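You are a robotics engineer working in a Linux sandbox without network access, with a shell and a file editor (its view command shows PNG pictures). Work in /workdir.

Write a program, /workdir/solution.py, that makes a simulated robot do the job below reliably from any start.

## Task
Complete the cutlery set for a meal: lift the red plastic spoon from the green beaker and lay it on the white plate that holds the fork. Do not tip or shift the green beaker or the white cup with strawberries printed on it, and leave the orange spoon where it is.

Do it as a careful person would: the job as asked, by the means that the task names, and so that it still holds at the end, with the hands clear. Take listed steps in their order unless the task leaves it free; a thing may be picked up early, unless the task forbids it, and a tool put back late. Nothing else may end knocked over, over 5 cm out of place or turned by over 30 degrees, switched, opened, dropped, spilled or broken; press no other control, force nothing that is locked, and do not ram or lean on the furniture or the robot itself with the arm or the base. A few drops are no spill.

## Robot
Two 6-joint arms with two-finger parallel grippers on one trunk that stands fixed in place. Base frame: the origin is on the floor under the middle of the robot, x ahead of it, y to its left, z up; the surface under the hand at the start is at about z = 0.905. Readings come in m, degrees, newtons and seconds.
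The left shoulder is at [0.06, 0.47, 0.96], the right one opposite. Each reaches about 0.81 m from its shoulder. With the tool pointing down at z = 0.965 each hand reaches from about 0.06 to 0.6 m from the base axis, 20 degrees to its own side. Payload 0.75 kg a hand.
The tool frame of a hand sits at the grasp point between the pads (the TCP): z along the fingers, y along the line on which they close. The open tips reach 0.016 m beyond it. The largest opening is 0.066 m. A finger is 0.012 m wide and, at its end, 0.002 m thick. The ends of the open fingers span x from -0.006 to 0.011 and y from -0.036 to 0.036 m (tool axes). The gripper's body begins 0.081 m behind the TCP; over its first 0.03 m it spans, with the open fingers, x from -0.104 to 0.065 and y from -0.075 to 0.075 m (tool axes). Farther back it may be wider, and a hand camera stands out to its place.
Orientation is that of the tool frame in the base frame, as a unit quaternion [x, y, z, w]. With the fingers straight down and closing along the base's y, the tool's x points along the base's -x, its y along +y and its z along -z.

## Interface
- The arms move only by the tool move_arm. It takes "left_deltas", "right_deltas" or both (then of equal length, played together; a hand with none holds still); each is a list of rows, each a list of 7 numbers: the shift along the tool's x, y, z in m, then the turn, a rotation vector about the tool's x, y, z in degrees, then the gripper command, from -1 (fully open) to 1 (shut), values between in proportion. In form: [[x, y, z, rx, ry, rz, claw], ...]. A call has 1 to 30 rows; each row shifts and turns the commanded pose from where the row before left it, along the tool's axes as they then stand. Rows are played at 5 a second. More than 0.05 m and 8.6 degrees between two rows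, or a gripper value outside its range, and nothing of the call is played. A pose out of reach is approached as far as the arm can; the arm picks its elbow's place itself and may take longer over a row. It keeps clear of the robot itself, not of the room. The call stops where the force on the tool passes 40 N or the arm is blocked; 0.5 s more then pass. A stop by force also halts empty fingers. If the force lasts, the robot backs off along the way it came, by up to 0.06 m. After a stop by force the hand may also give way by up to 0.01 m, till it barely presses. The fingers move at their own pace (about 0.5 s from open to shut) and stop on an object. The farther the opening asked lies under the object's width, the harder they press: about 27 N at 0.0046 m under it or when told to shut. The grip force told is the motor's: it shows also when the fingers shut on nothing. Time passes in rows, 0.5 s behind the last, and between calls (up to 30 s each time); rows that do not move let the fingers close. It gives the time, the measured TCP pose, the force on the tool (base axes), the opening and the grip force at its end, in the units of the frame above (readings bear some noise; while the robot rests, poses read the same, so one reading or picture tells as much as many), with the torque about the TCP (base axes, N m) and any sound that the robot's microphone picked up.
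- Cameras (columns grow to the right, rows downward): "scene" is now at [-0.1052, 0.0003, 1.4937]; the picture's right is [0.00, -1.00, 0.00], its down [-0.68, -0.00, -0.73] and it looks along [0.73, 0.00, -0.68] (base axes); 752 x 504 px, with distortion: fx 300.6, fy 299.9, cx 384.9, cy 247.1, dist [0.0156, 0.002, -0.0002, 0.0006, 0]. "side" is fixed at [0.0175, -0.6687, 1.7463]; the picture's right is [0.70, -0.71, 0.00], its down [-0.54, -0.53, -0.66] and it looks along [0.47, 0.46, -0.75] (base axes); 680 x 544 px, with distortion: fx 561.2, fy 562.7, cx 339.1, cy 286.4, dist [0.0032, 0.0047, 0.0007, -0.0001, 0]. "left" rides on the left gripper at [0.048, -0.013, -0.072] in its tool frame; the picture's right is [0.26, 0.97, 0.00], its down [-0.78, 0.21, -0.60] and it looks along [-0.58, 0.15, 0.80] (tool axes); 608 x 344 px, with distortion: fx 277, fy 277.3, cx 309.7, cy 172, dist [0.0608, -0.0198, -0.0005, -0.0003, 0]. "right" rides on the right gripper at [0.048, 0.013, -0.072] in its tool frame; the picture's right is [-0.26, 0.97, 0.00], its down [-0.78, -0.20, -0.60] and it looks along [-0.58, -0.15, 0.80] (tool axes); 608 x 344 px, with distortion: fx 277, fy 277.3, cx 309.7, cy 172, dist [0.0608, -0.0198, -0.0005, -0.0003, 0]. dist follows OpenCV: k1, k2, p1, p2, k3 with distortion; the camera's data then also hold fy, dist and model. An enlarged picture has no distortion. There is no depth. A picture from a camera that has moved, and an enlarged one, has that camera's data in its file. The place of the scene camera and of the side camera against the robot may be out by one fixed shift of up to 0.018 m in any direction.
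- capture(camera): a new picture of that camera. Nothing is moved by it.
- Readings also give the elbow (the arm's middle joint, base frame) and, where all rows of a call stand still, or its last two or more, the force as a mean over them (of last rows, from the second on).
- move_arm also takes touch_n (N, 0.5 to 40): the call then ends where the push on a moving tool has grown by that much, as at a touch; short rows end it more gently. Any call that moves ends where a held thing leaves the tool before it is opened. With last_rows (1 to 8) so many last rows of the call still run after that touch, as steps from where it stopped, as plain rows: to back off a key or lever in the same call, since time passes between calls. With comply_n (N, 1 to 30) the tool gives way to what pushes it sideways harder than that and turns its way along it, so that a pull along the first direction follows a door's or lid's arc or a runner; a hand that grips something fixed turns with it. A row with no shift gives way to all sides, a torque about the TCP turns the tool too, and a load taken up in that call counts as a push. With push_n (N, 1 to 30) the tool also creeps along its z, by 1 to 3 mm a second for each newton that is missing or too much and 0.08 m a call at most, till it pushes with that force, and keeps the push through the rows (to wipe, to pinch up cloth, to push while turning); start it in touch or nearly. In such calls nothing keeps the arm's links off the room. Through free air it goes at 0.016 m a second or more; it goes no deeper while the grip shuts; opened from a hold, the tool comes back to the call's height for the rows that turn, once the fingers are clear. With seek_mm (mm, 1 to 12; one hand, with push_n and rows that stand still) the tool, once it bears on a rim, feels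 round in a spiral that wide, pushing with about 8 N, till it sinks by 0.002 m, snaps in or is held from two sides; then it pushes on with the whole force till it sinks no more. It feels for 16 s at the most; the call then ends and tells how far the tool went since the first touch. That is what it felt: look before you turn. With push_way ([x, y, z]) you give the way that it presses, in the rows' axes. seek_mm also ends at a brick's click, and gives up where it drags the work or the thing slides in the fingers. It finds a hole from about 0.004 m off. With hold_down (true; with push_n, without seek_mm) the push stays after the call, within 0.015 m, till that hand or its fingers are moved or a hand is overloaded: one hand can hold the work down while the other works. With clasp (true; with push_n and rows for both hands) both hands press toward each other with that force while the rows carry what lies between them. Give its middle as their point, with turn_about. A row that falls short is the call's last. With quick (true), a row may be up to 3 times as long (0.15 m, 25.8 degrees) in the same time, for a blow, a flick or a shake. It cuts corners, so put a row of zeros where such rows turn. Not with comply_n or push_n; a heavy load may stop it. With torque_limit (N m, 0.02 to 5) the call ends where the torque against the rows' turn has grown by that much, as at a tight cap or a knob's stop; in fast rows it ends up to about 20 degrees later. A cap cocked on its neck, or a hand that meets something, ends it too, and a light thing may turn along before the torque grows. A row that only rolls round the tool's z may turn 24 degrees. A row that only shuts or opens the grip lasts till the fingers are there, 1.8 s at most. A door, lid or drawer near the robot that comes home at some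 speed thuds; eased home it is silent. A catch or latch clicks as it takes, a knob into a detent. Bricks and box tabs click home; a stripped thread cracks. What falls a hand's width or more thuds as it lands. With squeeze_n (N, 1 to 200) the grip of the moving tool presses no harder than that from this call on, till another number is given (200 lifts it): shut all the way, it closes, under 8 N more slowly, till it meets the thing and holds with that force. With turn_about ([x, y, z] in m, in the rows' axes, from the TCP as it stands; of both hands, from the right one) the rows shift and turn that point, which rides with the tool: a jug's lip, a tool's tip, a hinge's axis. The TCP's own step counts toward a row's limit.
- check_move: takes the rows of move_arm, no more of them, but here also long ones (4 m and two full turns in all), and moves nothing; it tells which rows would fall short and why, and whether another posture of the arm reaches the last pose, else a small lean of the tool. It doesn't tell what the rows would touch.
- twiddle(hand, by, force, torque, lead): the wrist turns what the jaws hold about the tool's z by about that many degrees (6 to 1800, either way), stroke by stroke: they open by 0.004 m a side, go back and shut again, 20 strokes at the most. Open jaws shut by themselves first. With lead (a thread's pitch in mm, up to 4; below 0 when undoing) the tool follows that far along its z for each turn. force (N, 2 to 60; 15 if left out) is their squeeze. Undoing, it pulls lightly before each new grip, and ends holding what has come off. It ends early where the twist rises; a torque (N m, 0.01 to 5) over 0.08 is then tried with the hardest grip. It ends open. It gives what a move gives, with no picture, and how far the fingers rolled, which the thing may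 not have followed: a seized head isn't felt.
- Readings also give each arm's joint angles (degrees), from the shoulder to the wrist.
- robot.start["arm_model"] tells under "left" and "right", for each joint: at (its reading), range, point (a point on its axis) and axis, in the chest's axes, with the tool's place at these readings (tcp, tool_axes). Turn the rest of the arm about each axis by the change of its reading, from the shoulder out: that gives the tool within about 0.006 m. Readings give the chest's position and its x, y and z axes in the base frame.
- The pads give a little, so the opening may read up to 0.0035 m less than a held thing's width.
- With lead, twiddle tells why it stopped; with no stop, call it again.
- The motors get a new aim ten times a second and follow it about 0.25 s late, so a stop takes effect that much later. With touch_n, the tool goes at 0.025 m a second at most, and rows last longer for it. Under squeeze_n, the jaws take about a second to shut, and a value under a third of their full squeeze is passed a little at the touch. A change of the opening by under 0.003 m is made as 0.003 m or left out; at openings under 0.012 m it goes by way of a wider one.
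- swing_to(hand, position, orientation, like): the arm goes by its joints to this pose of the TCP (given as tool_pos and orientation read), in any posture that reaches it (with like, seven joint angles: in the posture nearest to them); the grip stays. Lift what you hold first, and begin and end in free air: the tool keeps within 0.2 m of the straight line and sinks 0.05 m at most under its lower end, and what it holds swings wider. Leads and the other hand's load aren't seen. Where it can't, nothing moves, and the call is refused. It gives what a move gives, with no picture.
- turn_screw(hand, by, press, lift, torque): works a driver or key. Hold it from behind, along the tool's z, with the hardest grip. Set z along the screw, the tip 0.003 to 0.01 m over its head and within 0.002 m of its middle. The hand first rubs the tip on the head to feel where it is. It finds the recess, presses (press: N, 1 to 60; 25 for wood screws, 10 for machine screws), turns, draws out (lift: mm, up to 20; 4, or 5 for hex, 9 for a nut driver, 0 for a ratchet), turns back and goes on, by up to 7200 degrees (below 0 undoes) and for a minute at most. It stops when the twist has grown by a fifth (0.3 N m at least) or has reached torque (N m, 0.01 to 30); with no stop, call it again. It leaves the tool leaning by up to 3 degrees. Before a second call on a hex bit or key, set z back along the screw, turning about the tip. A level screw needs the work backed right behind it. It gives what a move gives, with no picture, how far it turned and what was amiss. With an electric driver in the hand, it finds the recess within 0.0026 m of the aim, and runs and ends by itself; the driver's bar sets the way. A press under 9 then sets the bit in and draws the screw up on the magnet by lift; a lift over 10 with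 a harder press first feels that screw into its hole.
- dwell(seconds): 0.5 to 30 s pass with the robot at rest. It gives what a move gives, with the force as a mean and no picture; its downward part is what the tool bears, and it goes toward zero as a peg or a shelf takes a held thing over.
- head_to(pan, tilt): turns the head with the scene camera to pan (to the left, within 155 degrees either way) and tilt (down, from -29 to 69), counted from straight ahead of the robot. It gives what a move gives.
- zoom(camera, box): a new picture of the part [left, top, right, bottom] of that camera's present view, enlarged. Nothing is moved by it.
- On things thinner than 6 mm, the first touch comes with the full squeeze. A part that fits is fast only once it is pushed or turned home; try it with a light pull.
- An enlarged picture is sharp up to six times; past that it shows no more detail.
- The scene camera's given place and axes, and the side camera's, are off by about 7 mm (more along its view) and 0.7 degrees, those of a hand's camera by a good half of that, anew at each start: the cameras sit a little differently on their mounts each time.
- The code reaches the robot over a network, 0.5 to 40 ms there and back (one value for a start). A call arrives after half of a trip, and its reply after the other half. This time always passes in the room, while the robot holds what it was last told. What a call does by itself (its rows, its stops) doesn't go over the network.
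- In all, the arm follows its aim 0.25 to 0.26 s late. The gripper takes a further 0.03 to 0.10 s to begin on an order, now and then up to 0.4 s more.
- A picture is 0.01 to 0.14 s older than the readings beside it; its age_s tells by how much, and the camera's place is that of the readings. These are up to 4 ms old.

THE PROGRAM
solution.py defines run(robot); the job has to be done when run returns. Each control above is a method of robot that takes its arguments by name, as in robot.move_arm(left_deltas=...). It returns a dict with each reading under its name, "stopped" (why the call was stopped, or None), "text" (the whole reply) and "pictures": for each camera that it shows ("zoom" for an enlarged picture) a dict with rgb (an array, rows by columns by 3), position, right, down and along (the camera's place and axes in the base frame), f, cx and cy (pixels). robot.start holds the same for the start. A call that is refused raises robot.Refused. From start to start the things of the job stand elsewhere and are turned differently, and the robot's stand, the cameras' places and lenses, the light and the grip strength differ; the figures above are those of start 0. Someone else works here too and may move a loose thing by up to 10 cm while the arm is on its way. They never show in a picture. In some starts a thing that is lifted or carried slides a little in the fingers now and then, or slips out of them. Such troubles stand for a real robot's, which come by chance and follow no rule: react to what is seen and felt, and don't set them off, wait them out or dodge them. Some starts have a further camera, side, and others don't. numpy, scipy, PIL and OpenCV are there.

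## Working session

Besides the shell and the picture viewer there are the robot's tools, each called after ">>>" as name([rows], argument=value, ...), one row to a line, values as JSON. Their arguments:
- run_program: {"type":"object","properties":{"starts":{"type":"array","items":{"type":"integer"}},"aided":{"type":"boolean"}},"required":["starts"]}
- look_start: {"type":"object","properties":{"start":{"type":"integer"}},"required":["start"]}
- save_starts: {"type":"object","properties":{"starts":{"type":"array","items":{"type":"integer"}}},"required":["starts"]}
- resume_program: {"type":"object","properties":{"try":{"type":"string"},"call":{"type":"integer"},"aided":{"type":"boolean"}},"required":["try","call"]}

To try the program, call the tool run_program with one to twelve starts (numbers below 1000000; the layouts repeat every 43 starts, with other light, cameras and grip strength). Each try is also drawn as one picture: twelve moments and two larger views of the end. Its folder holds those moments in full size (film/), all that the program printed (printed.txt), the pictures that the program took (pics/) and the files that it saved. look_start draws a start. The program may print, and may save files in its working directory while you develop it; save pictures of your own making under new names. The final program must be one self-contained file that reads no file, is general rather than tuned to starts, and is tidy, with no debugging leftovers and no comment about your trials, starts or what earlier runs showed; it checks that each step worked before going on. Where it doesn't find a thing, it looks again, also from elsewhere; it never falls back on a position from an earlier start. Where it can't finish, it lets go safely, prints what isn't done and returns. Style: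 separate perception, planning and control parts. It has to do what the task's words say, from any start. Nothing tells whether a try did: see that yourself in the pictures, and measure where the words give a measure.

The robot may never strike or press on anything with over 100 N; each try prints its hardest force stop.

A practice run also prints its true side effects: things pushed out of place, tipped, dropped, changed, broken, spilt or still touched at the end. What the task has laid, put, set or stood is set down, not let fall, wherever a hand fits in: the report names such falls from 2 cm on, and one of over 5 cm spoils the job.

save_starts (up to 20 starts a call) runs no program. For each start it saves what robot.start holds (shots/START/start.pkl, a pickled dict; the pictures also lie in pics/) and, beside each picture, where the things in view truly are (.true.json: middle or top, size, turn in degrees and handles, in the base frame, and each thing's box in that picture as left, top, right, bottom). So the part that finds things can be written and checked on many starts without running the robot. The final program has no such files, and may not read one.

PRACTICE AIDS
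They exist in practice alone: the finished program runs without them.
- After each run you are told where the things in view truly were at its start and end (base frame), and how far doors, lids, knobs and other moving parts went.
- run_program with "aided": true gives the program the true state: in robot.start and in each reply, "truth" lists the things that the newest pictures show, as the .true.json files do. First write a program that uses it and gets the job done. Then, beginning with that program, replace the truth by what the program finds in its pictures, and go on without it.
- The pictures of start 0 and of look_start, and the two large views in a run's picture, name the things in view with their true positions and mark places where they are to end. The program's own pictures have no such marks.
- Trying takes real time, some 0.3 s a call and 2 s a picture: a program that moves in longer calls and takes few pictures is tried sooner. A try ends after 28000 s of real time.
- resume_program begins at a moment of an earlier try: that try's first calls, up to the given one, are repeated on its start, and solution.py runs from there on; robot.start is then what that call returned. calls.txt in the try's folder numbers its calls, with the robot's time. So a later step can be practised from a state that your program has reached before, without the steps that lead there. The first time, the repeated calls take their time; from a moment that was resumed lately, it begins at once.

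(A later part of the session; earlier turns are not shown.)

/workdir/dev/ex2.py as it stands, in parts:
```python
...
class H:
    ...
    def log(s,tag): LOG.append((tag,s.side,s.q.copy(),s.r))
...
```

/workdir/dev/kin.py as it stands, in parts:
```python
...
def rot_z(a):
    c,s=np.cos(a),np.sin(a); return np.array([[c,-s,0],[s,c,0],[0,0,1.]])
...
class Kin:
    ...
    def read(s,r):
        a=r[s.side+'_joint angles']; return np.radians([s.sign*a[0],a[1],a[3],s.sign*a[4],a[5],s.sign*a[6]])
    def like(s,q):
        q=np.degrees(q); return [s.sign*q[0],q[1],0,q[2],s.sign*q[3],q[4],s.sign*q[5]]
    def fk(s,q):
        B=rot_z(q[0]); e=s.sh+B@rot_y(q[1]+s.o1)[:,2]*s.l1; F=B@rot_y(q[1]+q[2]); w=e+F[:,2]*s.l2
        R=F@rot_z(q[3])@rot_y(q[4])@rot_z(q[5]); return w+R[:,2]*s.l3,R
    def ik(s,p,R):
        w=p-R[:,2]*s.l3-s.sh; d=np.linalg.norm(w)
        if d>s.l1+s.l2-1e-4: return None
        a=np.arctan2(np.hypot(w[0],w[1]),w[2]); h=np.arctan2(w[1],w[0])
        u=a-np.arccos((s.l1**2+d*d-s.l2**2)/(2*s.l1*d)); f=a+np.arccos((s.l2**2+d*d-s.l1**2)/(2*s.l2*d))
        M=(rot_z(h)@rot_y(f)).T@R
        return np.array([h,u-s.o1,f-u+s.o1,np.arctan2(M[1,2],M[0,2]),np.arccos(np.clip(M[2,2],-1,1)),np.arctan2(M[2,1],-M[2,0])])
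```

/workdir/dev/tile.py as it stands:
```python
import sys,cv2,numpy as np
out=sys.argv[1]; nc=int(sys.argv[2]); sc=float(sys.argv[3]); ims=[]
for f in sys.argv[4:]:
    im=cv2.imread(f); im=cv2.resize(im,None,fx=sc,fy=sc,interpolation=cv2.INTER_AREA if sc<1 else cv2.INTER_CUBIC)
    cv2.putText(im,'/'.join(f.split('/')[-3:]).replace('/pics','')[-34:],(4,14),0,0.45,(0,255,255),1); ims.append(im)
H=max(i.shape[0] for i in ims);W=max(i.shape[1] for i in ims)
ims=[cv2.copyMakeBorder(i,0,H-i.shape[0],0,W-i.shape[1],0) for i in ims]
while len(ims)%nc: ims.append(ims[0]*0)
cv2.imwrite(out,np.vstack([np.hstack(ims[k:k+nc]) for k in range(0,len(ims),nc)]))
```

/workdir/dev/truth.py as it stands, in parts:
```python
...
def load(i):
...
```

```bash
cd /workdir; cat > dev/e3.py <<'E'
import pickle,sys,numpy as np; sys.path.insert(0,'dev')
from kin import *
np.set_printoptions(suppress=True,precision=2,linewidth=200)
L=pickle.load(open(sys.argv[1]+'/log.pkl','rb'))
prev={}
for i,(tag,s,q,r) in enumerate(L):
    if tag in('move','settle','swing'):
        k=Kin(s); m=k.read(r); d=m-prev.get(s,m); prev[s]=m
        if int(sys.argv[2])<=i<int(sys.argv[3]) or r['stopped']: print(i,s[0],tag[:4],'q',np.degrees(m).round(0),'moved',np.degrees(d).round(1),'cmd-meas',np.degrees(q-m).round(1),np.round(r[s+'_contact_force']),r['stopped'] or '')
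E
python3 dev/e3.py runs/005_start7 0 0;  python3 dev/e3.py runs/005_start0 0 45
```

```text
20 l move q [-47.  30.  39.   2.  99.  73.] moved [ 0.  -1.5  0.7  0.1 -0.6  0. ] cmd-meas [-0.  -9.1 -0.3  0.1  0.1 -0.3] [-11.  12.  -8.] stopped in row 3 (left hand): the force on the tool passed its limit at 40 N (the readings are from after the stop); the commanded pose is now the measured one
0 l swin q [  5.  -8.  66.  -0. 105.  -0.] moved [0. 0. 0. 0. 0. 0.] cmd-meas [ 0.3 -1.7 -0.6  0.  -0.1  0.1] [ 2. -1. -9.] 
1 r swin q [ -5.  -8.  66.  -0. 105.  -0.] moved [0. 0. 0. 0. 0. 0.] cmd-meas [ 0.2 -1.7 -0.6  0.2 -0.2  0.3] [  0.  -0. -10.] 
6 l move q [  5. -17.  65.  -0. 105.   0.] moved [ 0.7 -8.9 -0.2 -0.4  0.1  0.5] cmd-meas [-0.4 -1.4 -0.4  0.4 -0.2 -0.4] [ 3.  1. -4.] 
7 l move q [ -48.   23.   54.   -5.   42. -141.] moved [ -53.7   40.   -11.5   -5.   -62.8 -141.4] cmd-meas [-0.1 -0.  -1.4 -0.4 -0.3 -0.1] [-16.  18. -12.] 
8 l move q [ -48.   31.   54.   -6.   42. -141.] moved [-0.1  8.4  0.  -0.2 -0.8 -0.2] cmd-meas [ 0.   0.1 -1.4 -0.2  0.5  0.1] [-6.  6.  0.] 
9 l sett q [ -48.   32.   52.   -6.   43. -141.] moved [ 0.   0.6 -1.6 -0.4  1.   0.5] cmd-meas [ 0.  -0.3 -1.2  0.   0.1 -0.3] [-20.  20. -11.] 
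10 l sett q [ -48.   32.   52.   -6.   42. -141.] moved [ 0.   0.1 -0.3  0.2 -0.1 -0.6] cmd-meas [ 0.  -0.9 -0.6  0.1 -0.3 -0. ] [0. 0. 2.] 
11 l sett q [ -48.   32.   52.   -6.   42. -141.] moved [ 0.   0.   0.   0.  -0.5  0.2] cmd-meas [ 0.1 -1.4 -0.1  0.1 -0.2 -0. ] [ 12. -14.   9.] 
13 l move q [ -48.   24.   52.   -6.   42. -141.] moved [ 0.1 -7.4  0.1 -0.2 -0.1  0.3] cmd-meas [-0.  -2.6 -0.2  0.3 -0.1 -0.3] [ 19. -23.  13.] 
14 l move q [ -39.   28.   44.  -36.   56. -100.] moved [  9.1   3.8  -7.8 -29.5  14.5  40.8] cmd-meas [ 0.1 -0.3 -0.8 -0.3  0.1  0.1] [-23.  17. -14.] 
15 l move q [ -39.   37.   44.  -36.   57. -100.] moved [ 0.   9.  -0.7  0.   0.4  0. ] cmd-meas [ 0.1 -0.8 -0.1 -0.3 -0.3  0.1] [-20.  16.  -9.] 
16 l sett q [ -39.   37.   43.  -36.   57. -100.] moved [ 0.   0.1 -0.2 -0.6 -0.2  0.4] cmd-meas [ 0.1 -1.6 -0.1 -0.1 -0.4 -0.2] [ 6. -5.  3.] 
17 l sett q [ -39.   37.   43.  -36.   56. -100.] moved [ 0.1  0.   0.   0.  -0.1 -0.1] cmd-meas [ 0.1 -2.5 -0.   0.2 -0.4 -0.3] [ 21. -17.   8.] 
18 l sett q [ -39.   37.   43.  -36.   56. -100.] moved [ 0.1 -0.4  0.   0.4  0.  -0.4] cmd-meas [-0.1 -2.9  0.   0.1 -0.4 -0.1] [ 23. -17.   6.] 
20 l move q [ -39.   28.   43.  -35.   56. -101.] moved [-0.1 -8.7  0.   0.3  0.  -0.4] cmd-meas [ 0.  -2.8  0.  -0.2 -0.4  0.3] [12. -8.  3.] 
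21 l move q [ -44.   28.   42.  -23.   56. -108.] moved [-4.7 -0.1 -1.6 12.8 -0.2 -7.2] cmd-meas [-0.2 -0.9 -0.   0.2 -0.6  0.1] [-13.  14. -10.] 
22 l move q [ -44.   36.   42.  -22.   56. -108.] moved [-0.1  7.9  0.5  0.2 -0.8  0.1] cmd-meas [-0.1 -0.2 -0.5  0.   0.2  0. ] [ 6. -4.  9.] 
23 l sett q [ -44.   36.   42.  -22.   56. -108.] moved [ 0.   0.4 -0.6  0.2  0.5  0.1] cmd-meas [-0.2 -0.8 -0.4 -0.1 -0.1 -0.1] [-19.  18. -10.] 
24 l sett q [ -44.   36.   42.  -22.   56. -108.] moved [ 0.   0.   0.  -0.1  0.  -0.1] cmd-meas [-0.3 -1.3 -0.3 -0.2 -0.5 -0. ] [-8.  8. -7.] 
25 l sett q [ -44.   36.   41.  -22.   56. -108.] moved [-0.2  0.  -0.4 -0.1  0.  -0.3] cmd-meas [-0.1 -1.9  0.2 -0.2 -0.8  0.3] [-4.  4. -2.] 
28 l move q [ -44.   29.   42.  -23.   55. -108.] moved [ 0.  -7.7  0.6 -0.3 -0.6  0.4] cmd-meas [-0.1 -2.8 -0.4  0.1 -0.2 -0.1] [ 9. -9.  1.] 
29 l move q [ -48.   26.   50.   -4.   44. -146.] moved [ -4.4  -3.1   8.6  18.5 -10.9 -38.5] cmd-meas [-0.4 -2.5 -0.5  1.2  0.  -1.1] [ 21. -22.  12.] 
30 l move q [ -49.   32.   51.   -4.   44. -147.] moved [-0.3  6.3  0.3  0.7  0.  -0.7] cmd-meas [-0.1 -0.2 -0.8  0.5  0.  -0.4] [-13.  14.  -7.] 
31 l sett q [ -49.   32.   50.   -3.   45. -147.] moved [ 0.   0.2 -0.5  0.7  0.1 -0.7] cmd-meas [-0.2 -0.6 -1.1  0.3 -0.1 -0.1] [-16.  20. -10.] 
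32 l sett q [ -49.   32.   50.   -3.   45. -147.] moved [-0.2  0.  -0.5  0.1  0.   0.3] cmd-meas [-0.1 -1.  -0.9  0.1 -0.1 -0.1] [-10.  10.  -6.] 
33 l sett q [ -49.   32.   50.   -3.   44. -147.] moved [ 0.   0.  -0.1 -0.2 -0.2  0.2] cmd-meas [-0.1 -1.4 -0.6 -0.  -0.  -0.3] [ 3. -3.  1.] 
35 l move q [ -49.   25.   50.   -3.   44. -147.] moved [ 0.  -7.4  0.   0.1  0.  -0.4] cmd-meas [-0.1 -2.6 -0.6 -0.1 -0.   0.1] [ 5. -5. -3.] 
36 l move q [ -53.   25.   50.    8.   44. -153.] moved [-3.6  0.   0.7 10.6  0.  -6. ] cmd-meas [-0.2 -1.9 -0.4  0.5  0.6  0.1] [ 15. -19.  10.] 
37 l move q [ -53.   32.   51.    8.   45. -153.] moved [-0.2  7.   0.2  0.4  0.5  0. ] cmd-meas [ 0.  -0.3 -0.6  0.1  0.1  0.1] [-6.  8. -1.] 
38 l sett q [ -53.   32.   50.    8.   46. -153.] moved [ 0.   0.2 -1.   0.1  0.6  0.1] cmd-meas [ 0.  -0.8 -0.2  0.1 -0.5  0.1] [-18.  23. -12.] 
39 l sett q [ -53.   32.   50.    8.   45. -153.] moved [ 0.   0.   0.   0.2 -0.6 -0.1] cmd-meas [ 0.1 -1.2  0.2 -0.1 -0.4  0.2] [  9. -12.   9.] 
40 l sett q [ -53.   32.   50.    9.   45. -153.] moved [ 0.   0.   0.4  0.1  0.  -0.1] cmd-meas [ 0.1 -1.7  0.2 -0.4 -0.4  0.3] [ 12. -16.   8.] 
42 l move q [ -53.   21.   50.    8.   45. -153.] moved [  0.1 -10.6   0.3  -0.8  -0.3   0.5] cmd-meas [-0.  -2.6 -0.1  0.4 -0.1 -0.2] [  9. -12.   3.] 
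43 l move q [  5.  -9.  65.  -0. 104.  -0.] moved [ 57.4 -30.1  15.1  -7.9  59.8 152.7] cmd-meas [ 0.3 -1.3 -0.4  0.1  0.6  0.2] [14.  1. 15.] 
44 r move q [ -5. -17.  65.   0. 105.  -0.] moved [ 0.2 -8.7 -0.3  0.2  0.1  0.2] cmd-meas [ 0.  -1.6 -0.3  0.  -0.3  0.1] [ 2.  1. -8.] 
```

```bash
cd /workdir; python3 dev/tile.py dev/m1.png 3 0.8 $(ls runs/005_start7/pics/*_zoom.png | tail -6)  $(ls runs/005_start0/pics/*_zoom.png | tail -6 )
```

```text
(no output)
```

View /workdir/dev/m1.png

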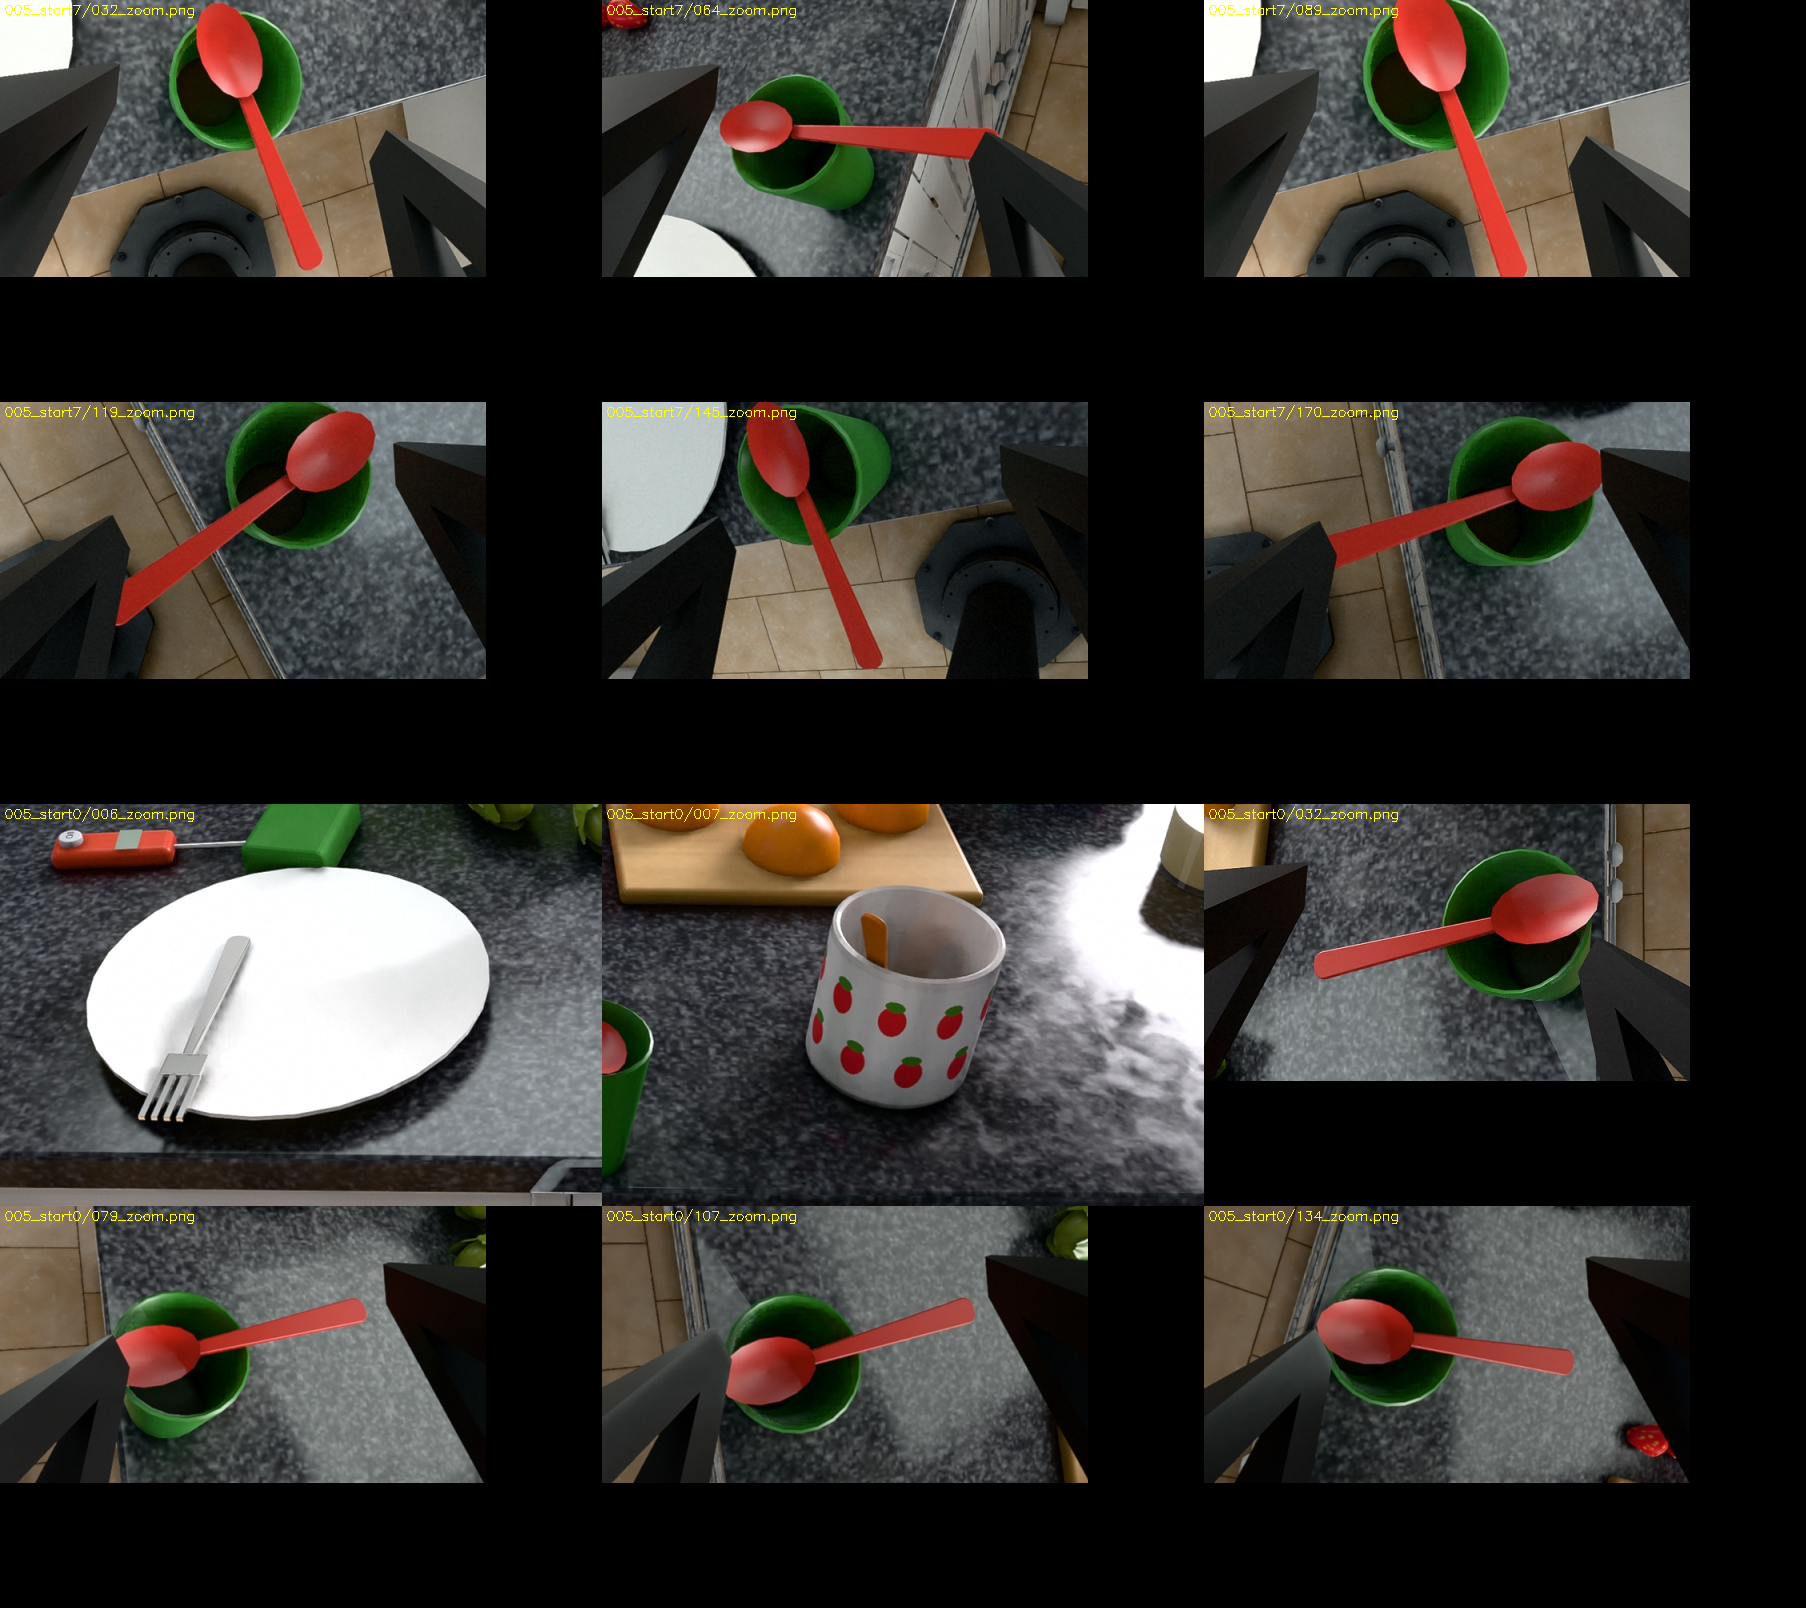

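```bash
cd /workdir; cat > dev/cal1.py <<'E'
import pickle,sys,numpy as np,cv2; sys.path.insert(0,'dev')
from kin import *
from scipy.optimize import least_squares
np.set_printoptions(suppress=True,precision=2,linewidth=200)
def proj(p,X):
    d=X-p['position']; z=d@p['along']; x=d@p['right']/z; y=d@p['down']/z
    if 'dist' in p:
        k1,k2,p1,p2,k3=p['dist']; r=x*x+y*y; g=1+r*(k1+r*(k2+r*k3)); x,y=x*g+2*p1*x*y+p2*(r+2*x*x),y*g+p1*(r+2*y*y)+2*p2*x*y
    return np.stack([p['cx']+p['f']*x,p['cy']+p.get('fy',p['f'])*y],1)
t=np.linspace(0,2*np.pi,24,endpoint=False)
def model(s):
    a,b,zt,wn,wt,h0,h1,rt,rb,off,tipr=s
    c=-.0735+a
    bowl=np.vstack([np.c_[c+a*k*np.cos(t),b*k*np.sin(t),0*t+z] for k,z in((1,zt),(.75,zt-(zt+.003)*.55),(.3,-.003))])
    hd=np.array([(x,sg*w,z) for x,w in((c+a-.002,wn),(.0735-tipr,wt),(.0735-tipr*.3,wt-tipr*.3),(.0735,wt-tipr)) for sg in(1,-1) for z in(h0,h1)])
    bk=np.vstack([np.c_[-off+r*np.cos(t),r*np.sin(t),0*t+z] for r,z in((rt,-.003),(rb,-.087))])
    return bowl,hd,bk
def sd(poly,pts):
    h=poly[cv2.convexHull(poly.astype(np.float32),returnPoints=False)[:,0]]
    e=np.roll(h,-1,0)-h; n=np.c_[e[:,1],-e[:,0]]/np.maximum(np.linalg.norm(e,axis=1),1e-9)[:,None]
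    return (pts@n.T-(h*n).sum(1)).max(1)
def masks(rgb):
    f=cv2.GaussianBlur(rgb.astype(np.float32),(0,0),.7); R,G,B=f[...,0],f[...,1],f[...,2]
    red=(R-np.maximum(G,B)>.25*R+8)&(G-B<.25*(R-B)); green=(G-np.maximum(R,B)>.2*G+3)
    return red,green
def contour(m,hulls,other=None):
    reg=np.zeros(m.shape,np.uint8)
    for h in hulls: cv2.fillConvexPoly(reg,cv2.convexHull(h.astype(np.int32)),1)
    reg=cv2.dilate(reg,np.ones((21,21)))
    n,lab,st,_=cv2.connectedComponentsWithStats(m.astype(np.uint8))
    keep=[i for i in range(1,n) if st[i,4]>150 and (reg[lab==i]>0).mean()>.35]
    mm=np.isin(lab,keep).astype(np.uint8)
    if other is not None: mm=cv2.morphologyEx(mm|other,cv2.MORPH_CLOSE,np.ones((7,7)))
    cs=cv2.findContours(mm,cv2.RETR_EXTERNAL,cv2.CHAIN_APPROX_NONE)[0]
    pts=np.vstack([c[:,0] for c in cs])[::3]
    ok=(pts[:,0]>1)&(pts[:,1]>1)&(pts[:,0]<m.shape[1]-2)&(pts[:,1]<m.shape[0]-2)
    if other is not None: ok&=cv2.dilate(other,np.ones((9,9)))[pts[:,1],pts[:,0]]==0
    return pts[ok]+.5,mm
def views(run):
    L=pickle.load(open(run+'/log.pkl','rb')); V=[]
    tr=L[2][3]['truth']; sp=[x for x in tr if x['name']=='baby spoon' and x['tilt']<30][0]
    c=np.array(sp['centre']); R=rot_z(np.radians(sp['yaw']-90))
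    for i,(tag,s,q,r) in enumerate(L):
        if tag in('cap','zoom') or i==3:
            p=list(r['pictures'].values())[0]
            tcp=np.array(r[s+'_tool_pos']) if s else p['position']
            V.append(dict(p=p,c=c,R=R,tcp=tcp,s=s,tag=tag,r=r,run=run))
    return V
def place(v,x,X): 
    # read-frame object = inverse of the true tool error (shift x[:3], turn x[3:] about tcp)
    W=X@v['R'].T+v['c']; return Rot.from_rotvec(-x[3:]).apply(W-x[:3]-v['tcp'])+v['tcp']
def res(v,x,s):
    b,h,k=[proj(v['p'],place(v,x,X)) for X in model(s)]
    r=np.r_[np.minimum(sd(b,v['red']),sd(h,v['red'])),sd(k,v['green'])]+.5
    return r
S0=np.array([.0215,.013,.003,.003,.006,-.003,0,.035,.027,.037,.003])
def fitview(v,s):
    red,green=masks(v['p']['rgb']); x=v.get('x',np.zeros(6))
    for it in range(2):
        b,h,k=[proj(v['p'],place(v,x,X)) for X in model(s)]
        v['red'],m=contour(red,[b,h,k]); v['green'],_=contour(green,[k],m)
        for fs in ((8,2,.7) if 'x' not in v else (.7,)):
            x=least_squares(lambda x:np.r_[res(v,x,s),x[:3]/.03,x[3:]/(.1 if v['s'] else .003)],x,loss='cauchy',f_scale=fs,x_scale=[.001]*3+[.01]*3).x
        v['x']=x
if __name__=='__main__':
    V=[v for r in sys.argv[1:] for v in views(r)]; s=S0.copy(); W=[]
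    for v in V:
        try: fitview(v,s); W.append(v)
        except Exception as e: print('fail',e)
    V=W; Z=[v for v in V if v['tag']!='cap' and np.median(np.abs(res(v,v['x'],s)))<1.5]
    def f(y): return np.concatenate([res(v,y[11+6*i:17+6*i],y[:11]) for i,v in enumerate(Z)]+[(y[:11]-S0)/.002]+[y[14+6*i:17+6*i]/(.1 if v['s'] else .002) for i,v in enumerate(Z)])
    y=least_squares(f,np.concatenate([s]+[v['x'] for v in Z]),loss='cauchy',f_scale=.7,x_scale='jac',max_nfev=25).x; s=y[:11]
    print(len(Z),'a,b,zt,wn,wt,h0,h1,rt,rb,off,tipr',s*1000)
    for v in V:
        fitview(v,s); x=v['x']
        if v['s']:
            Rt=Rot.from_quat(v['r'][v['s']+'_orientation'])
            print(v['run'][-6:],v['s'][0],v['tag'][:3],np.degrees(Kin(v['s']).read(v['r'])).round(0),'dp',(x[:3]*1000).round(1),'dR',np.degrees(x[3:]).round(1),'| tool dp',(Rt.inv().apply(x[:3])*1000).round(1),np.degrees(Rt.inv().apply(x[3:])).round(1),round(np.median(np.abs(res(v,x,s))),2))
        else: print('scene',x[:3]*1000,np.degrees(x[3:]))
    pickle.dump((s,[{k:v[k] for k in('x','s','tag','run','tcp')}|{'r':{a:b for a,b in v['r'].items() if a not in('pictures','truth')}} for v in V]),open('dev/cal1.pkl','wb'))
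E
time python3 dev/cal1.py runs/005_start7 runs/005_start0
```

```text
6 a,b,zt,wn,wt,h0,h1,rt,rb,off,tipr [22.83 14.52  4.05  3.35  7.55 -1.9   0.32 34.01 26.17 35.75  7.55]
scene [  0.71   2.15 -17.85] [ 0.16  0.03 -0.95]
start7 l cap [-55.  27.  46.  -5.  90. -56.] dp [-2.  -6.8 -3.3] dR [ 2.4 -5.6 -3.1] | tool dp [ 2.3 -5.6  4.9] [-2.1 -4.5  4.8] 0.42
start7 l cap [-47.  32.  38.   2.  99.  73.] dp [-4.2 -4.6 -2.4] dR [ 1.9 -4.6 -3. ] | tool dp [-6.  -1.8  2.2] [-2.9  3.3  3.8] 0.41
start7 l cap [-48.  25.  49.   2.  76. 154.] dp [ 7.3 -4.  -4.4] dR [ 2.8 -1.  -4.8] | tool dp [ 5.3 -0.3  7.9] [ 0.4 -1.3  5.5] 0.4
start7 l zoo [-48.  25.  49.   2.  76. 154.] dp [ 2.6 -2.7 -1.9] dR [ 2.6 -2.9 -4. ] | tool dp [2.1 0.9 3.5] [1.1 0.7 5.5] 0.43
start7 l cap [ -36.   10.   84.  -37.   46. -155.] dp [-3.2 -5.2 -8.6] dR [ 3.6 -5.2 -3.5] | tool dp [-6.1  2.6  8.3] [ 1.6 -0.9  7. ] 0.4
start7 l cap [-49.  29.  44.   3.  79. 154.] dp [ 5.5 -2.4 -2.3] dR [ 2.3 -1.3 -4.3] | tool dp [ 4.4 -0.5  4.7] [ 0.5 -0.5  5. ] 0.41
start7 l cap [ -51.    2.   95.   -8.   29. -138.] dp [-4.9 -5.7 -1.5] dR [ 3.4 -6.3 -3.4] | tool dp [3.8 6.2 2.5] [ 1.5 -0.2  7.8] 0.42
start7 l zoo [ -51.    2.   95.   -8.   29. -138.] dp [-4.4 -5.4 -0.2] dR [ 3.4 -5.8 -3.6] | tool dp [4.3 5.1 1.8] [ 1.1 -0.1  7.6] 0.4
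start7 l cap [-49.  29.  42.  -2. 101.  35.] dp [-3.5 -7.  -4. ] dR [ 2.1 -4.9 -2.7] | tool dp [-6.  -4.5  4.7] [-4.6  1.4  3.5] 0.48
start7 l cap [-52.   9.  78.  15.  55. 121.] dp [-2.6 -5.5 -1.5] dR [ 3.  -4.9 -4.3] | tool dp [-3.8  4.7  1.7] [-0.5  2.8  6.6] 0.37
start7 l cap [-49.  25.  53.   3.  73. 151.] dp [ 5.3 -4.3 -1.7] dR [ 3.2 -1.5 -4.9] | tool dp [4.9 1.6 4.9] [ 1.  -0.8  5.9] 0.33
start7 l zoo [-49.  25.  53.   3.  73. 151.] dp [-0.2 -2.4 -1.4] dR [ 2.4 -4.  -3.9] | tool dp [-0.1  2.   1.9] [1.3 1.9 5.6] 0.35
start7 r cap [  53.   28.   46.  -12.   79. -136.] dp [-0.4  0.2 -7.7] dR [-1.6  0.4 -0.2] | tool dp [-3.9  1.1  6.5] [-1.5 -0.6 -0.4] 0.37
start7 r cap [ 48.  27.  50.  15.  74. 116.] dp [ 0.3 -5.7 -8. ] dR [-2.1 -1.   0.2] | tool dp [-8.3 -3.9  3.7] [ 0.1 -2.1 -1. ] 0.58
start7 r cap [ 52.  22.  58.   1.  63. 154.] dp [-0.6 -3.5 -7.7] dR [-2.5 -0.8 -0.2] | tool dp [-7.1 -1.5  4.4] [-1.1 -2.2 -1.1] 0.47
start7 r zoo [ 52.  22.  58.   1.  63. 154.] dp [-0.3 -4.4 -7.7] dR [-2.1 -0.7 -0.1] | tool dp [-7.9 -1.   4. ] [-0.8 -1.8 -1. ] 0.56
start7 r cap [57. 24. 52.  1. 89. 34.] dp [ 6.8 -3.8 -2. ] dR [-1.3 -0.8 -0.3] | tool dp [-4.3 -6.5  1.9] [ 1.5 -0.2 -0.1] 0.49
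start7 r cap [43. 16. 70. 30. 62. 92.] dp [ -2.3  -4.1 -10.7] dR [-1.6 -1.7  0.1] | tool dp [-6.7 -8.3  4.8] [-0.1 -1.9 -1.4] 0.46
start7 r cap [  47.   29.   42.   -3.   84. -131.] dp [-1.   2.3 -7.8] dR [-1.9  0.6  0.2] | tool dp [-3.6 -0.   7.3] [-1.7 -0.7 -0.6] 0.41
start7 r zoo [  47.   29.   42.   -3.   84. -131.] dp [-1.8  1.3 -5.9] dR [-1.9  0.4  0. ] | tool dp [-3.6  0.4  5.1] [-1.8 -0.5 -0.5] 0.44
start7 r cap [ 47.  24.  56.  14.  67. 135.] dp [ 1.9 -3.  -5.7] dR [-3.   1.   0.3] | tool dp [-5.7  0.9  3.4] [ 1.1 -2.9 -0.3] 0.57
start7 r cap [ 55.  22.  57.   4.  69. 110.] dp [ 1.8 -6.2 -5.9] dR [-2.1 -1.2  0.2] | tool dp [-7.3 -4.2  2.5] [ 0.4 -2.1 -1.3] 0.47
start7 r cap [ 46.  17.  71.  18.  55. 126.] dp [-1.3 -4.1 -9.1] dR [-1.6 -0.8  0.4] | tool dp [-8.4 -3.9  3.9] [-0.1 -1.4 -1.2] 0.41
start7 r zoo [ 46.  17.  71.  18.  55. 126.] dp [-1.1 -3.7 -8.9] dR [-1.9 -0.7  0.5] | tool dp [-8.1 -3.6  4.1] [ 0.1 -1.6 -1.2] 0.48
scene [ 21.22  -4.52 -14.85] [-0.35  0.55  0.07]
start0 l cap [ -48.   32.   52.   -6.   42. -141.] dp [ -2.3 -11.9 -11. ] dR [ 2.1 -3.3  1.1] | tool dp [ 1.1  9.8 13. ] [ 2.8 -1.4  2.5] 0.41
start0 l cap [ -39.   37.   43.  -36.   56. -100.] dp [ -2.8 -12.6 -15.3] dR [ 2.9 -2.2  1.3] | tool dp [-1.4  8.2 18.2] [ 0.9 -3.4  1.6] 0.52
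start0 l cap [ -44.   36.   41.  -22.   56. -108.] dp [  0.2 -12.  -14. ] dR [ 2.7 -2.4  1.6] | tool dp [ 0.2  5.7 17.5] [ 1.3 -3.4  1.5] 0.4
start0 l zoo [ -44.   36.   41.  -22.   56. -108.] dp [  0.4 -10.8 -13.2] dR [ 2.3 -2.2  1.4] | tool dp [-0.3  5.3 16.2] [ 1.2 -2.9  1.4] 0.59
start0 l cap [ -49.   32.   50.   -3.   44. -147.] dp [ -1.5 -11.4 -10.9] dR [ 1.9 -3.1  1.1] | tool dp [ 0.6  9.2 12.9] [ 2.9 -1.1  2.3] 0.44
start0 l cap [ -53.   32.   50.    9.   45. -153.] dp [ -0.6 -10.7  -8. ] dR [ 1.6 -3.3  0.9] | tool dp [ 3.1  7.7 10.5] [ 2.9 -0.7  2.2] 0.42
start0 r cap [34. 22. 60. 22. 66. 90.] dp [-3.7 -2.3 -1.9] dR [ 2.9 -0.  -3.4] | tool dp [-0.4 -4.7 -0.7] [-2.9  0.6  3.3] 0.43
start0 r cap [  42.   20.   61.  -17.   64. -131.] dp [-2.9 -0.1 -5.4] dR [ 4.   1.7 -3. ] | tool dp [-5.5  1.3  2.4] [ 1.2 -0.9  5.1] 0.46
start0 r cap [27. 13. 80. 43. 51. 82.] dp [-0.2 -5.1  0.5] dR [ 4.   1.9 -3.4] | tool dp [-3.  -0.2 -4.2] [-2.5  1.9  4.6] 0.45
start0 r zoo [27. 13. 80. 43. 51. 82.] dp [ 1.6 -3.9  0.2] dR [ 3.6  2.4 -3.2] | tool dp [-3.1  1.2 -2.6] [-1.9  1.7  4.8] 0.44
start0 r cap [  35.   11.   83.    2.   38. -160.] dp [-1.3 -0.7 -2.8] dR [ 3.9  2.2 -3.1] | tool dp [-2.9  0.9  0.7] [0.8 0.2 5.4] 0.59
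start0 r cap [ 46.  17.  68. -27.  66. -95.] dp [-0.8  2.1 -5.5] dR [ 3.7  1.8 -3.1] | tool dp [-4.4  0.9  3.9] [-0.2 -1.8  4.8] 0.46
start0 r cap [ 37.  16.  69.  16.  54. 104.] dp [-3.7  0.8 -2.1] dR [ 1.5  0.1 -3.3] | tool dp [ 1.2 -4.1  0.6] [-2.  -0.5  3.1] 0.42
start0 r zoo [ 37.  16.  69.  16.  54. 104.] dp [-2.7 -2.  -2.4] dR [ 2.8  0.4 -3.2] | tool dp [-1.5 -3.8 -0.4] [-2.1  0.7  3.6] 0.49
start0 r cap [31. 13. 76. 33. 56. 74.] dp [-0.2 -4.4 -0.6] dR [ 3.9  1.4 -3.3] | tool dp [-2.9 -2.1 -2.6] [-2.9  1.2  4.2] 0.35
start0 r cap [  36.   26.   50.   -2.   69. -151.] dp [-2.5  0.2 -3.3] dR [ 3.5  2.1 -2.8] | tool dp [-3.8  0.2  1.6] [ 1.7 -0.7  4.6] 0.55
start0 r cap [33. 24. 54. 24. 74. 79.] dp [-3.  -2.1 -1.1] dR [ 2.6  0.6 -3.3] | tool dp [ 0.5 -3.7 -0.8] [-2.4  0.4  3.4] 0.4
start0 r zoo [33. 24. 54. 24. 74. 79.] dp [-1.7 -3.8 -1.5] dR [ 3.4  0.9 -3. ] | tool dp [-1.6 -3.9 -1.3] [-2.7  1.3  3.5] 0.46
real	0m6.617s
user	0m8.063s
sys	0m0.116s
```

```bash
cd /workdir; cat > dev/e4.py <<'E'
import sys; sys.path.insert(0,'dev')
from cal1 import *; from truth import *
np.set_printoptions(precision=3)
rows=[]
for i in range(12):
    s,T=load(i); row=[]
    for h in('left','right'):
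        p=s['pictures'][h]; R=Rot.from_quat(s[h+'_orientation']); P=np.array(s[h+'_tool_pos'])
        if i<8 and h=='left': print(i,h,R.inv().apply(p['position']-P),R.inv().apply(p['along']),R.inv().apply(p['right']),p['f'],p['cx'],p['cy'],p['rgb'].shape,p['dist'], s['pictures']['scene']['rgb'].shape)
        im=(255*(p['rgb'][:,:,::-1]/255.)**.7).astype(np.uint8).copy()
        for sg in(-1,1):
            uv=proj(p,R.apply(np.array([(.018,sg*.033,-.04),(.008,sg*.033,.016),(-.004,sg*.033,.016),(-.028,sg*.033,-.04)]))+P)
            cv2.polylines(im,[uv.astype(np.int32)],False,(0,255,255),1)
        row.append(cv2.resize(im,(456,258),interpolation=cv2.INTER_AREA))
    rows.append(np.hstack(row))
cv2.imwrite('dev/m1.png',np.hstack([np.vstack(rows[:5]),np.vstack(rows[5:10])]))
E
python3 dev/e4.py
```

```text
0 left [ 0.048 -0.012 -0.072] [-0.578  0.154  0.802] [ 0.255  0.967 -0.001] 277.0 309.7 172.0 (344, 608, 3) [ 0.061 -0.02  -0.001 -0.     0.   ] (504, 752, 3)
1 left [ 0.047 -0.013 -0.072] [-0.577  0.152  0.802] [ 0.255  0.967 -0.   ] 277.0 309.7 172.0 (344, 608, 3) [ 0.061 -0.02  -0.001 -0.     0.   ] (504, 752, 3)
2 left [ 0.049 -0.013 -0.072] [-0.579  0.15   0.802] [0.254 0.967 0.002] 277.0 309.7 172.0 (344, 608, 3) [ 0.061 -0.02  -0.001 -0.     0.   ] (504, 752, 3)
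3 left [ 0.048 -0.012 -0.073] [-0.577  0.153  0.803] [ 0.255  0.967 -0.001] 277.0 309.7 172.0 (344, 608, 3) [ 0.061 -0.02  -0.001 -0.     0.   ] (504, 752, 3)
4 left [ 0.048 -0.014 -0.072] [-0.576  0.155  0.803] [ 0.257  0.966 -0.002] 277.0 309.7 172.0 (344, 608, 3) [ 0.061 -0.02  -0.001 -0.     0.   ] (504, 752, 3)
5 left [ 0.049 -0.014 -0.072] [-0.578  0.154  0.802] [ 0.256  0.967 -0.001] 277.0 309.7 172.0 (344, 608, 3) [ 0.061 -0.02  -0.001 -0.     0.   ] (504, 752, 3)
6 left [ 0.048 -0.014 -0.072] [-0.576  0.153  0.803] [ 0.256  0.967 -0.001] 277.0 309.7 172.0 (344, 608, 3) [ 0.061 -0.02  -0.001 -0.     0.   ] (504, 752, 3)
7 left [ 0.048 -0.014 -0.072] [-0.578  0.154  0.801] [ 0.256  0.967 -0.001] 277.0 309.7 172.0 (344, 608, 3) [ 0.061 -0.02  -0.001 -0.     0.   ] (504, 752, 3)
```

View /workdir/dev/m1.png

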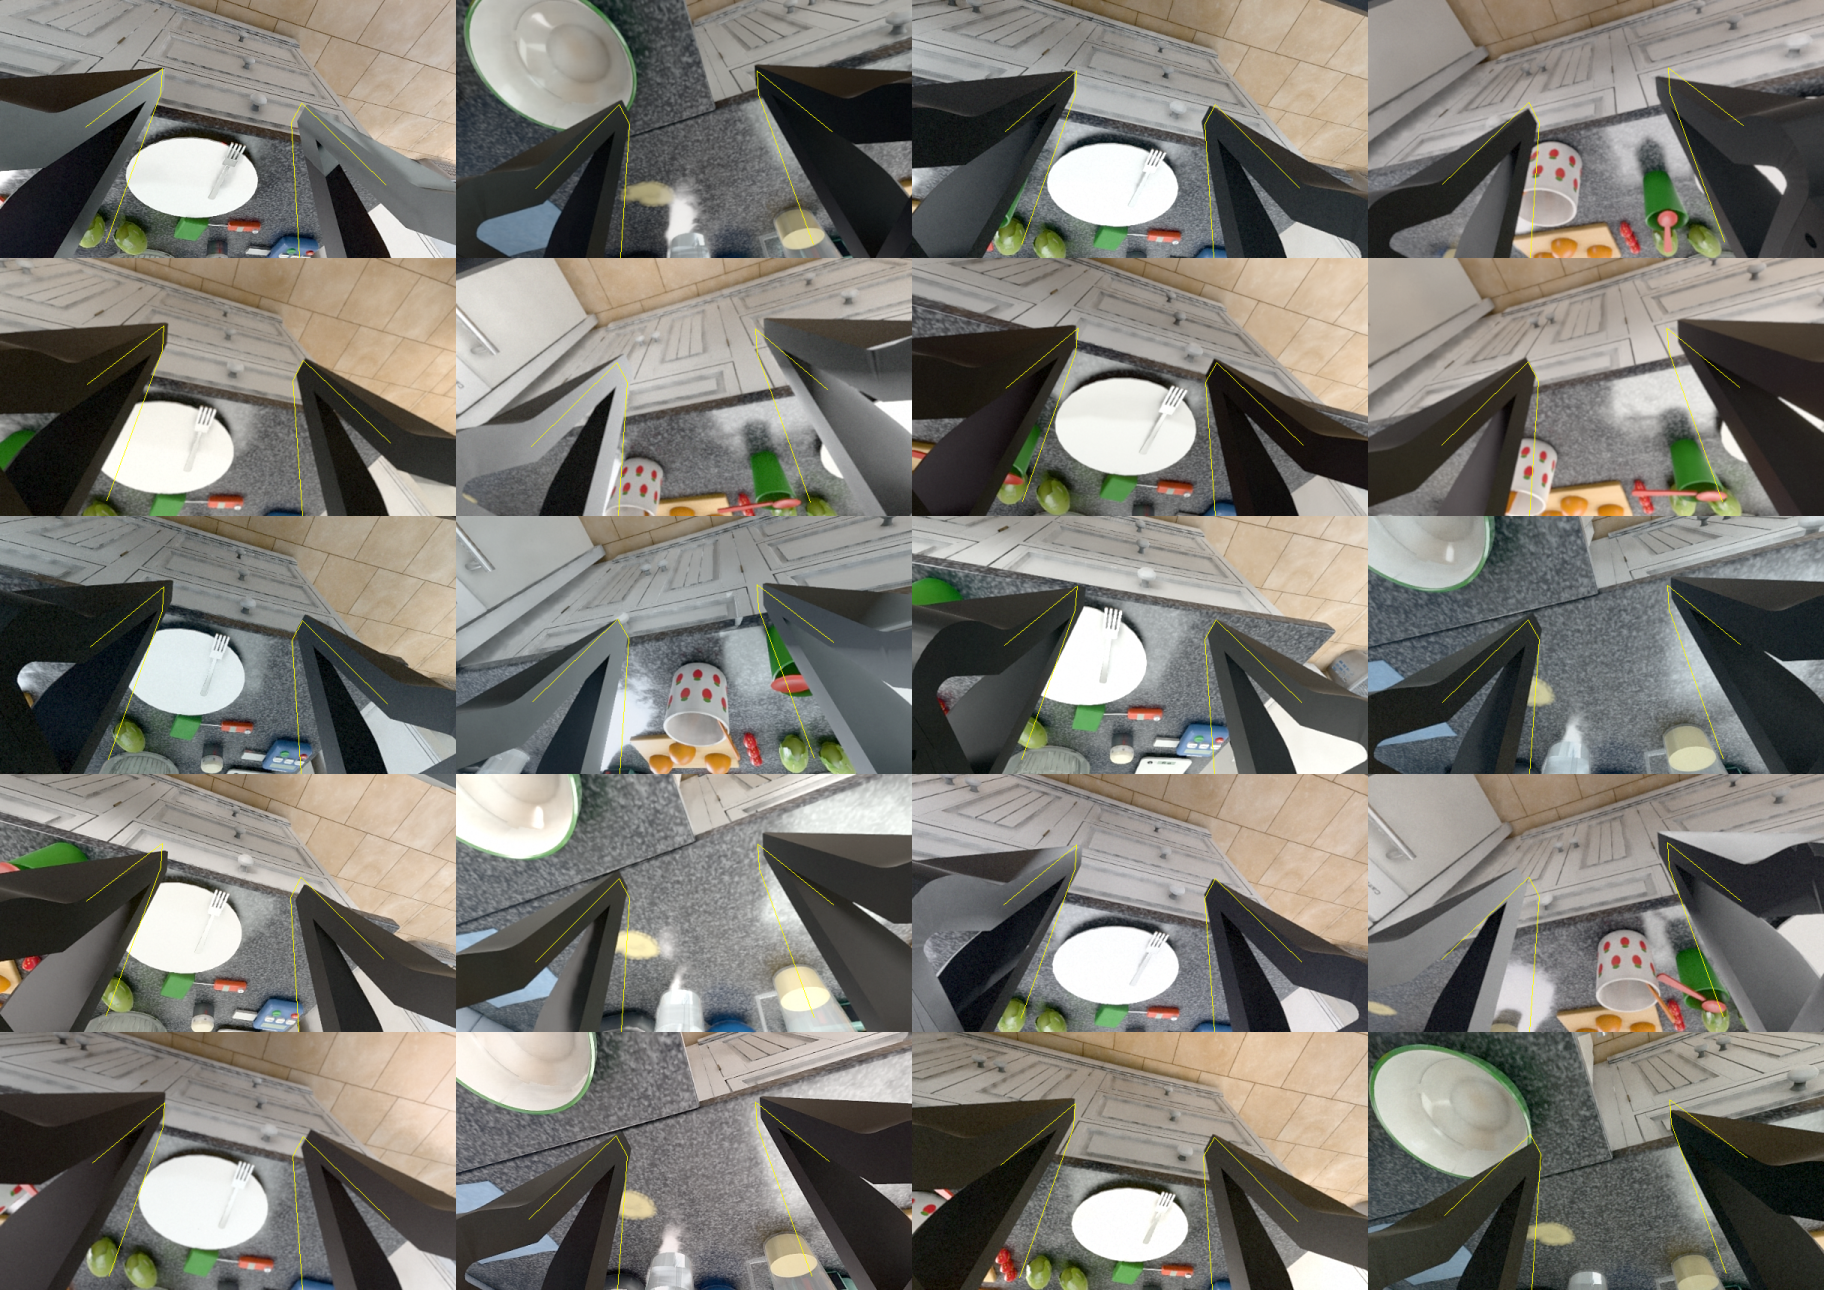

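```bash
cd /workdir; cat > dev/ex3.py <<'E'
import pickle
np.set_printoptions(suppress=True,precision=1,linewidth=200)
def ori(head,pitch,roll): return Rot.from_euler('ZYZ',[head,90+pitch,roll],degrees=True).as_matrix()
class H:
    def __init__(s,robot,side):
        s.robot=robot; s.k=Kin(side); s.side=side; s.claw=-1
    def swing(s,q):
        p,R=s.k.fk(q); s.r=s.robot.swing_to(hand=s.side,position=list(p),orientation=list(Rot.from_matrix(R).as_quat()),like=s.k.like(q)); s.q=np.array(q)
    def move(s,q,n,tag):
        P=[s.k.fk(s.q+(q-s.q)*t) for t in (1-np.cos(np.linspace(0,np.pi,n+1)))/2]
        rows=[list(a[1].T@(b[0]-a[0]))+list(Rot.from_matrix(a[1].T@b[1]).as_rotvec(degrees=True))+[s.claw] for a,b in zip(P,P[1:])]
        t=s.r['time_s']; s.r=s.robot.move_arm(**{s.side+'_deltas':rows}); s.q=np.array(q); m=s.k.read(s.r); F=np.array(s.r[s.side+'_contact_force'])
        print(tag,n,'t%.1f'%(s.r['time_s']-t),'elbow %.0f'%np.degrees(m[2]),'c-m',np.degrees(q-m)[1:3],'F %.0f'%np.linalg.norm(F),(s.r['stopped'] or '')[:60])
        if s.r['stopped']: s.q=m
def run(robot):
    for side in ('right','left'):
        h=H(robot,side); sg=h.k.sign
        h.swing(np.radians([-5*sg,-10,65,0,105,0]))
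        def Q(w,z):
            R=ori(40*sg,30,0); hz=z+.1-.96; r=np.sqrt(w*w-hz*hz)+.173
            return h.k.ik(h.k.sh+[r*np.cos(.7),sg*r*np.sin(.7),z-.96],R)
        h.move(Q(.54,1.16),28,'go')
        for w in (.575,.588,.596,.602):
            n=6 if side=='right' else 16
            h.move(Q(w,1.16),n,'out %.3f'%w); h.move(Q(w,1.12),n,' down'); h.move(Q(w,1.16),n,' up'); h.move(Q(.54,1.16),n,' in')
        h.move(np.radians([-5*sg,-10,65,0,105,0]),28,'home')
E
cat dev/kin.py dev/ex3.py > solution.py
```

```text
(no output)
```

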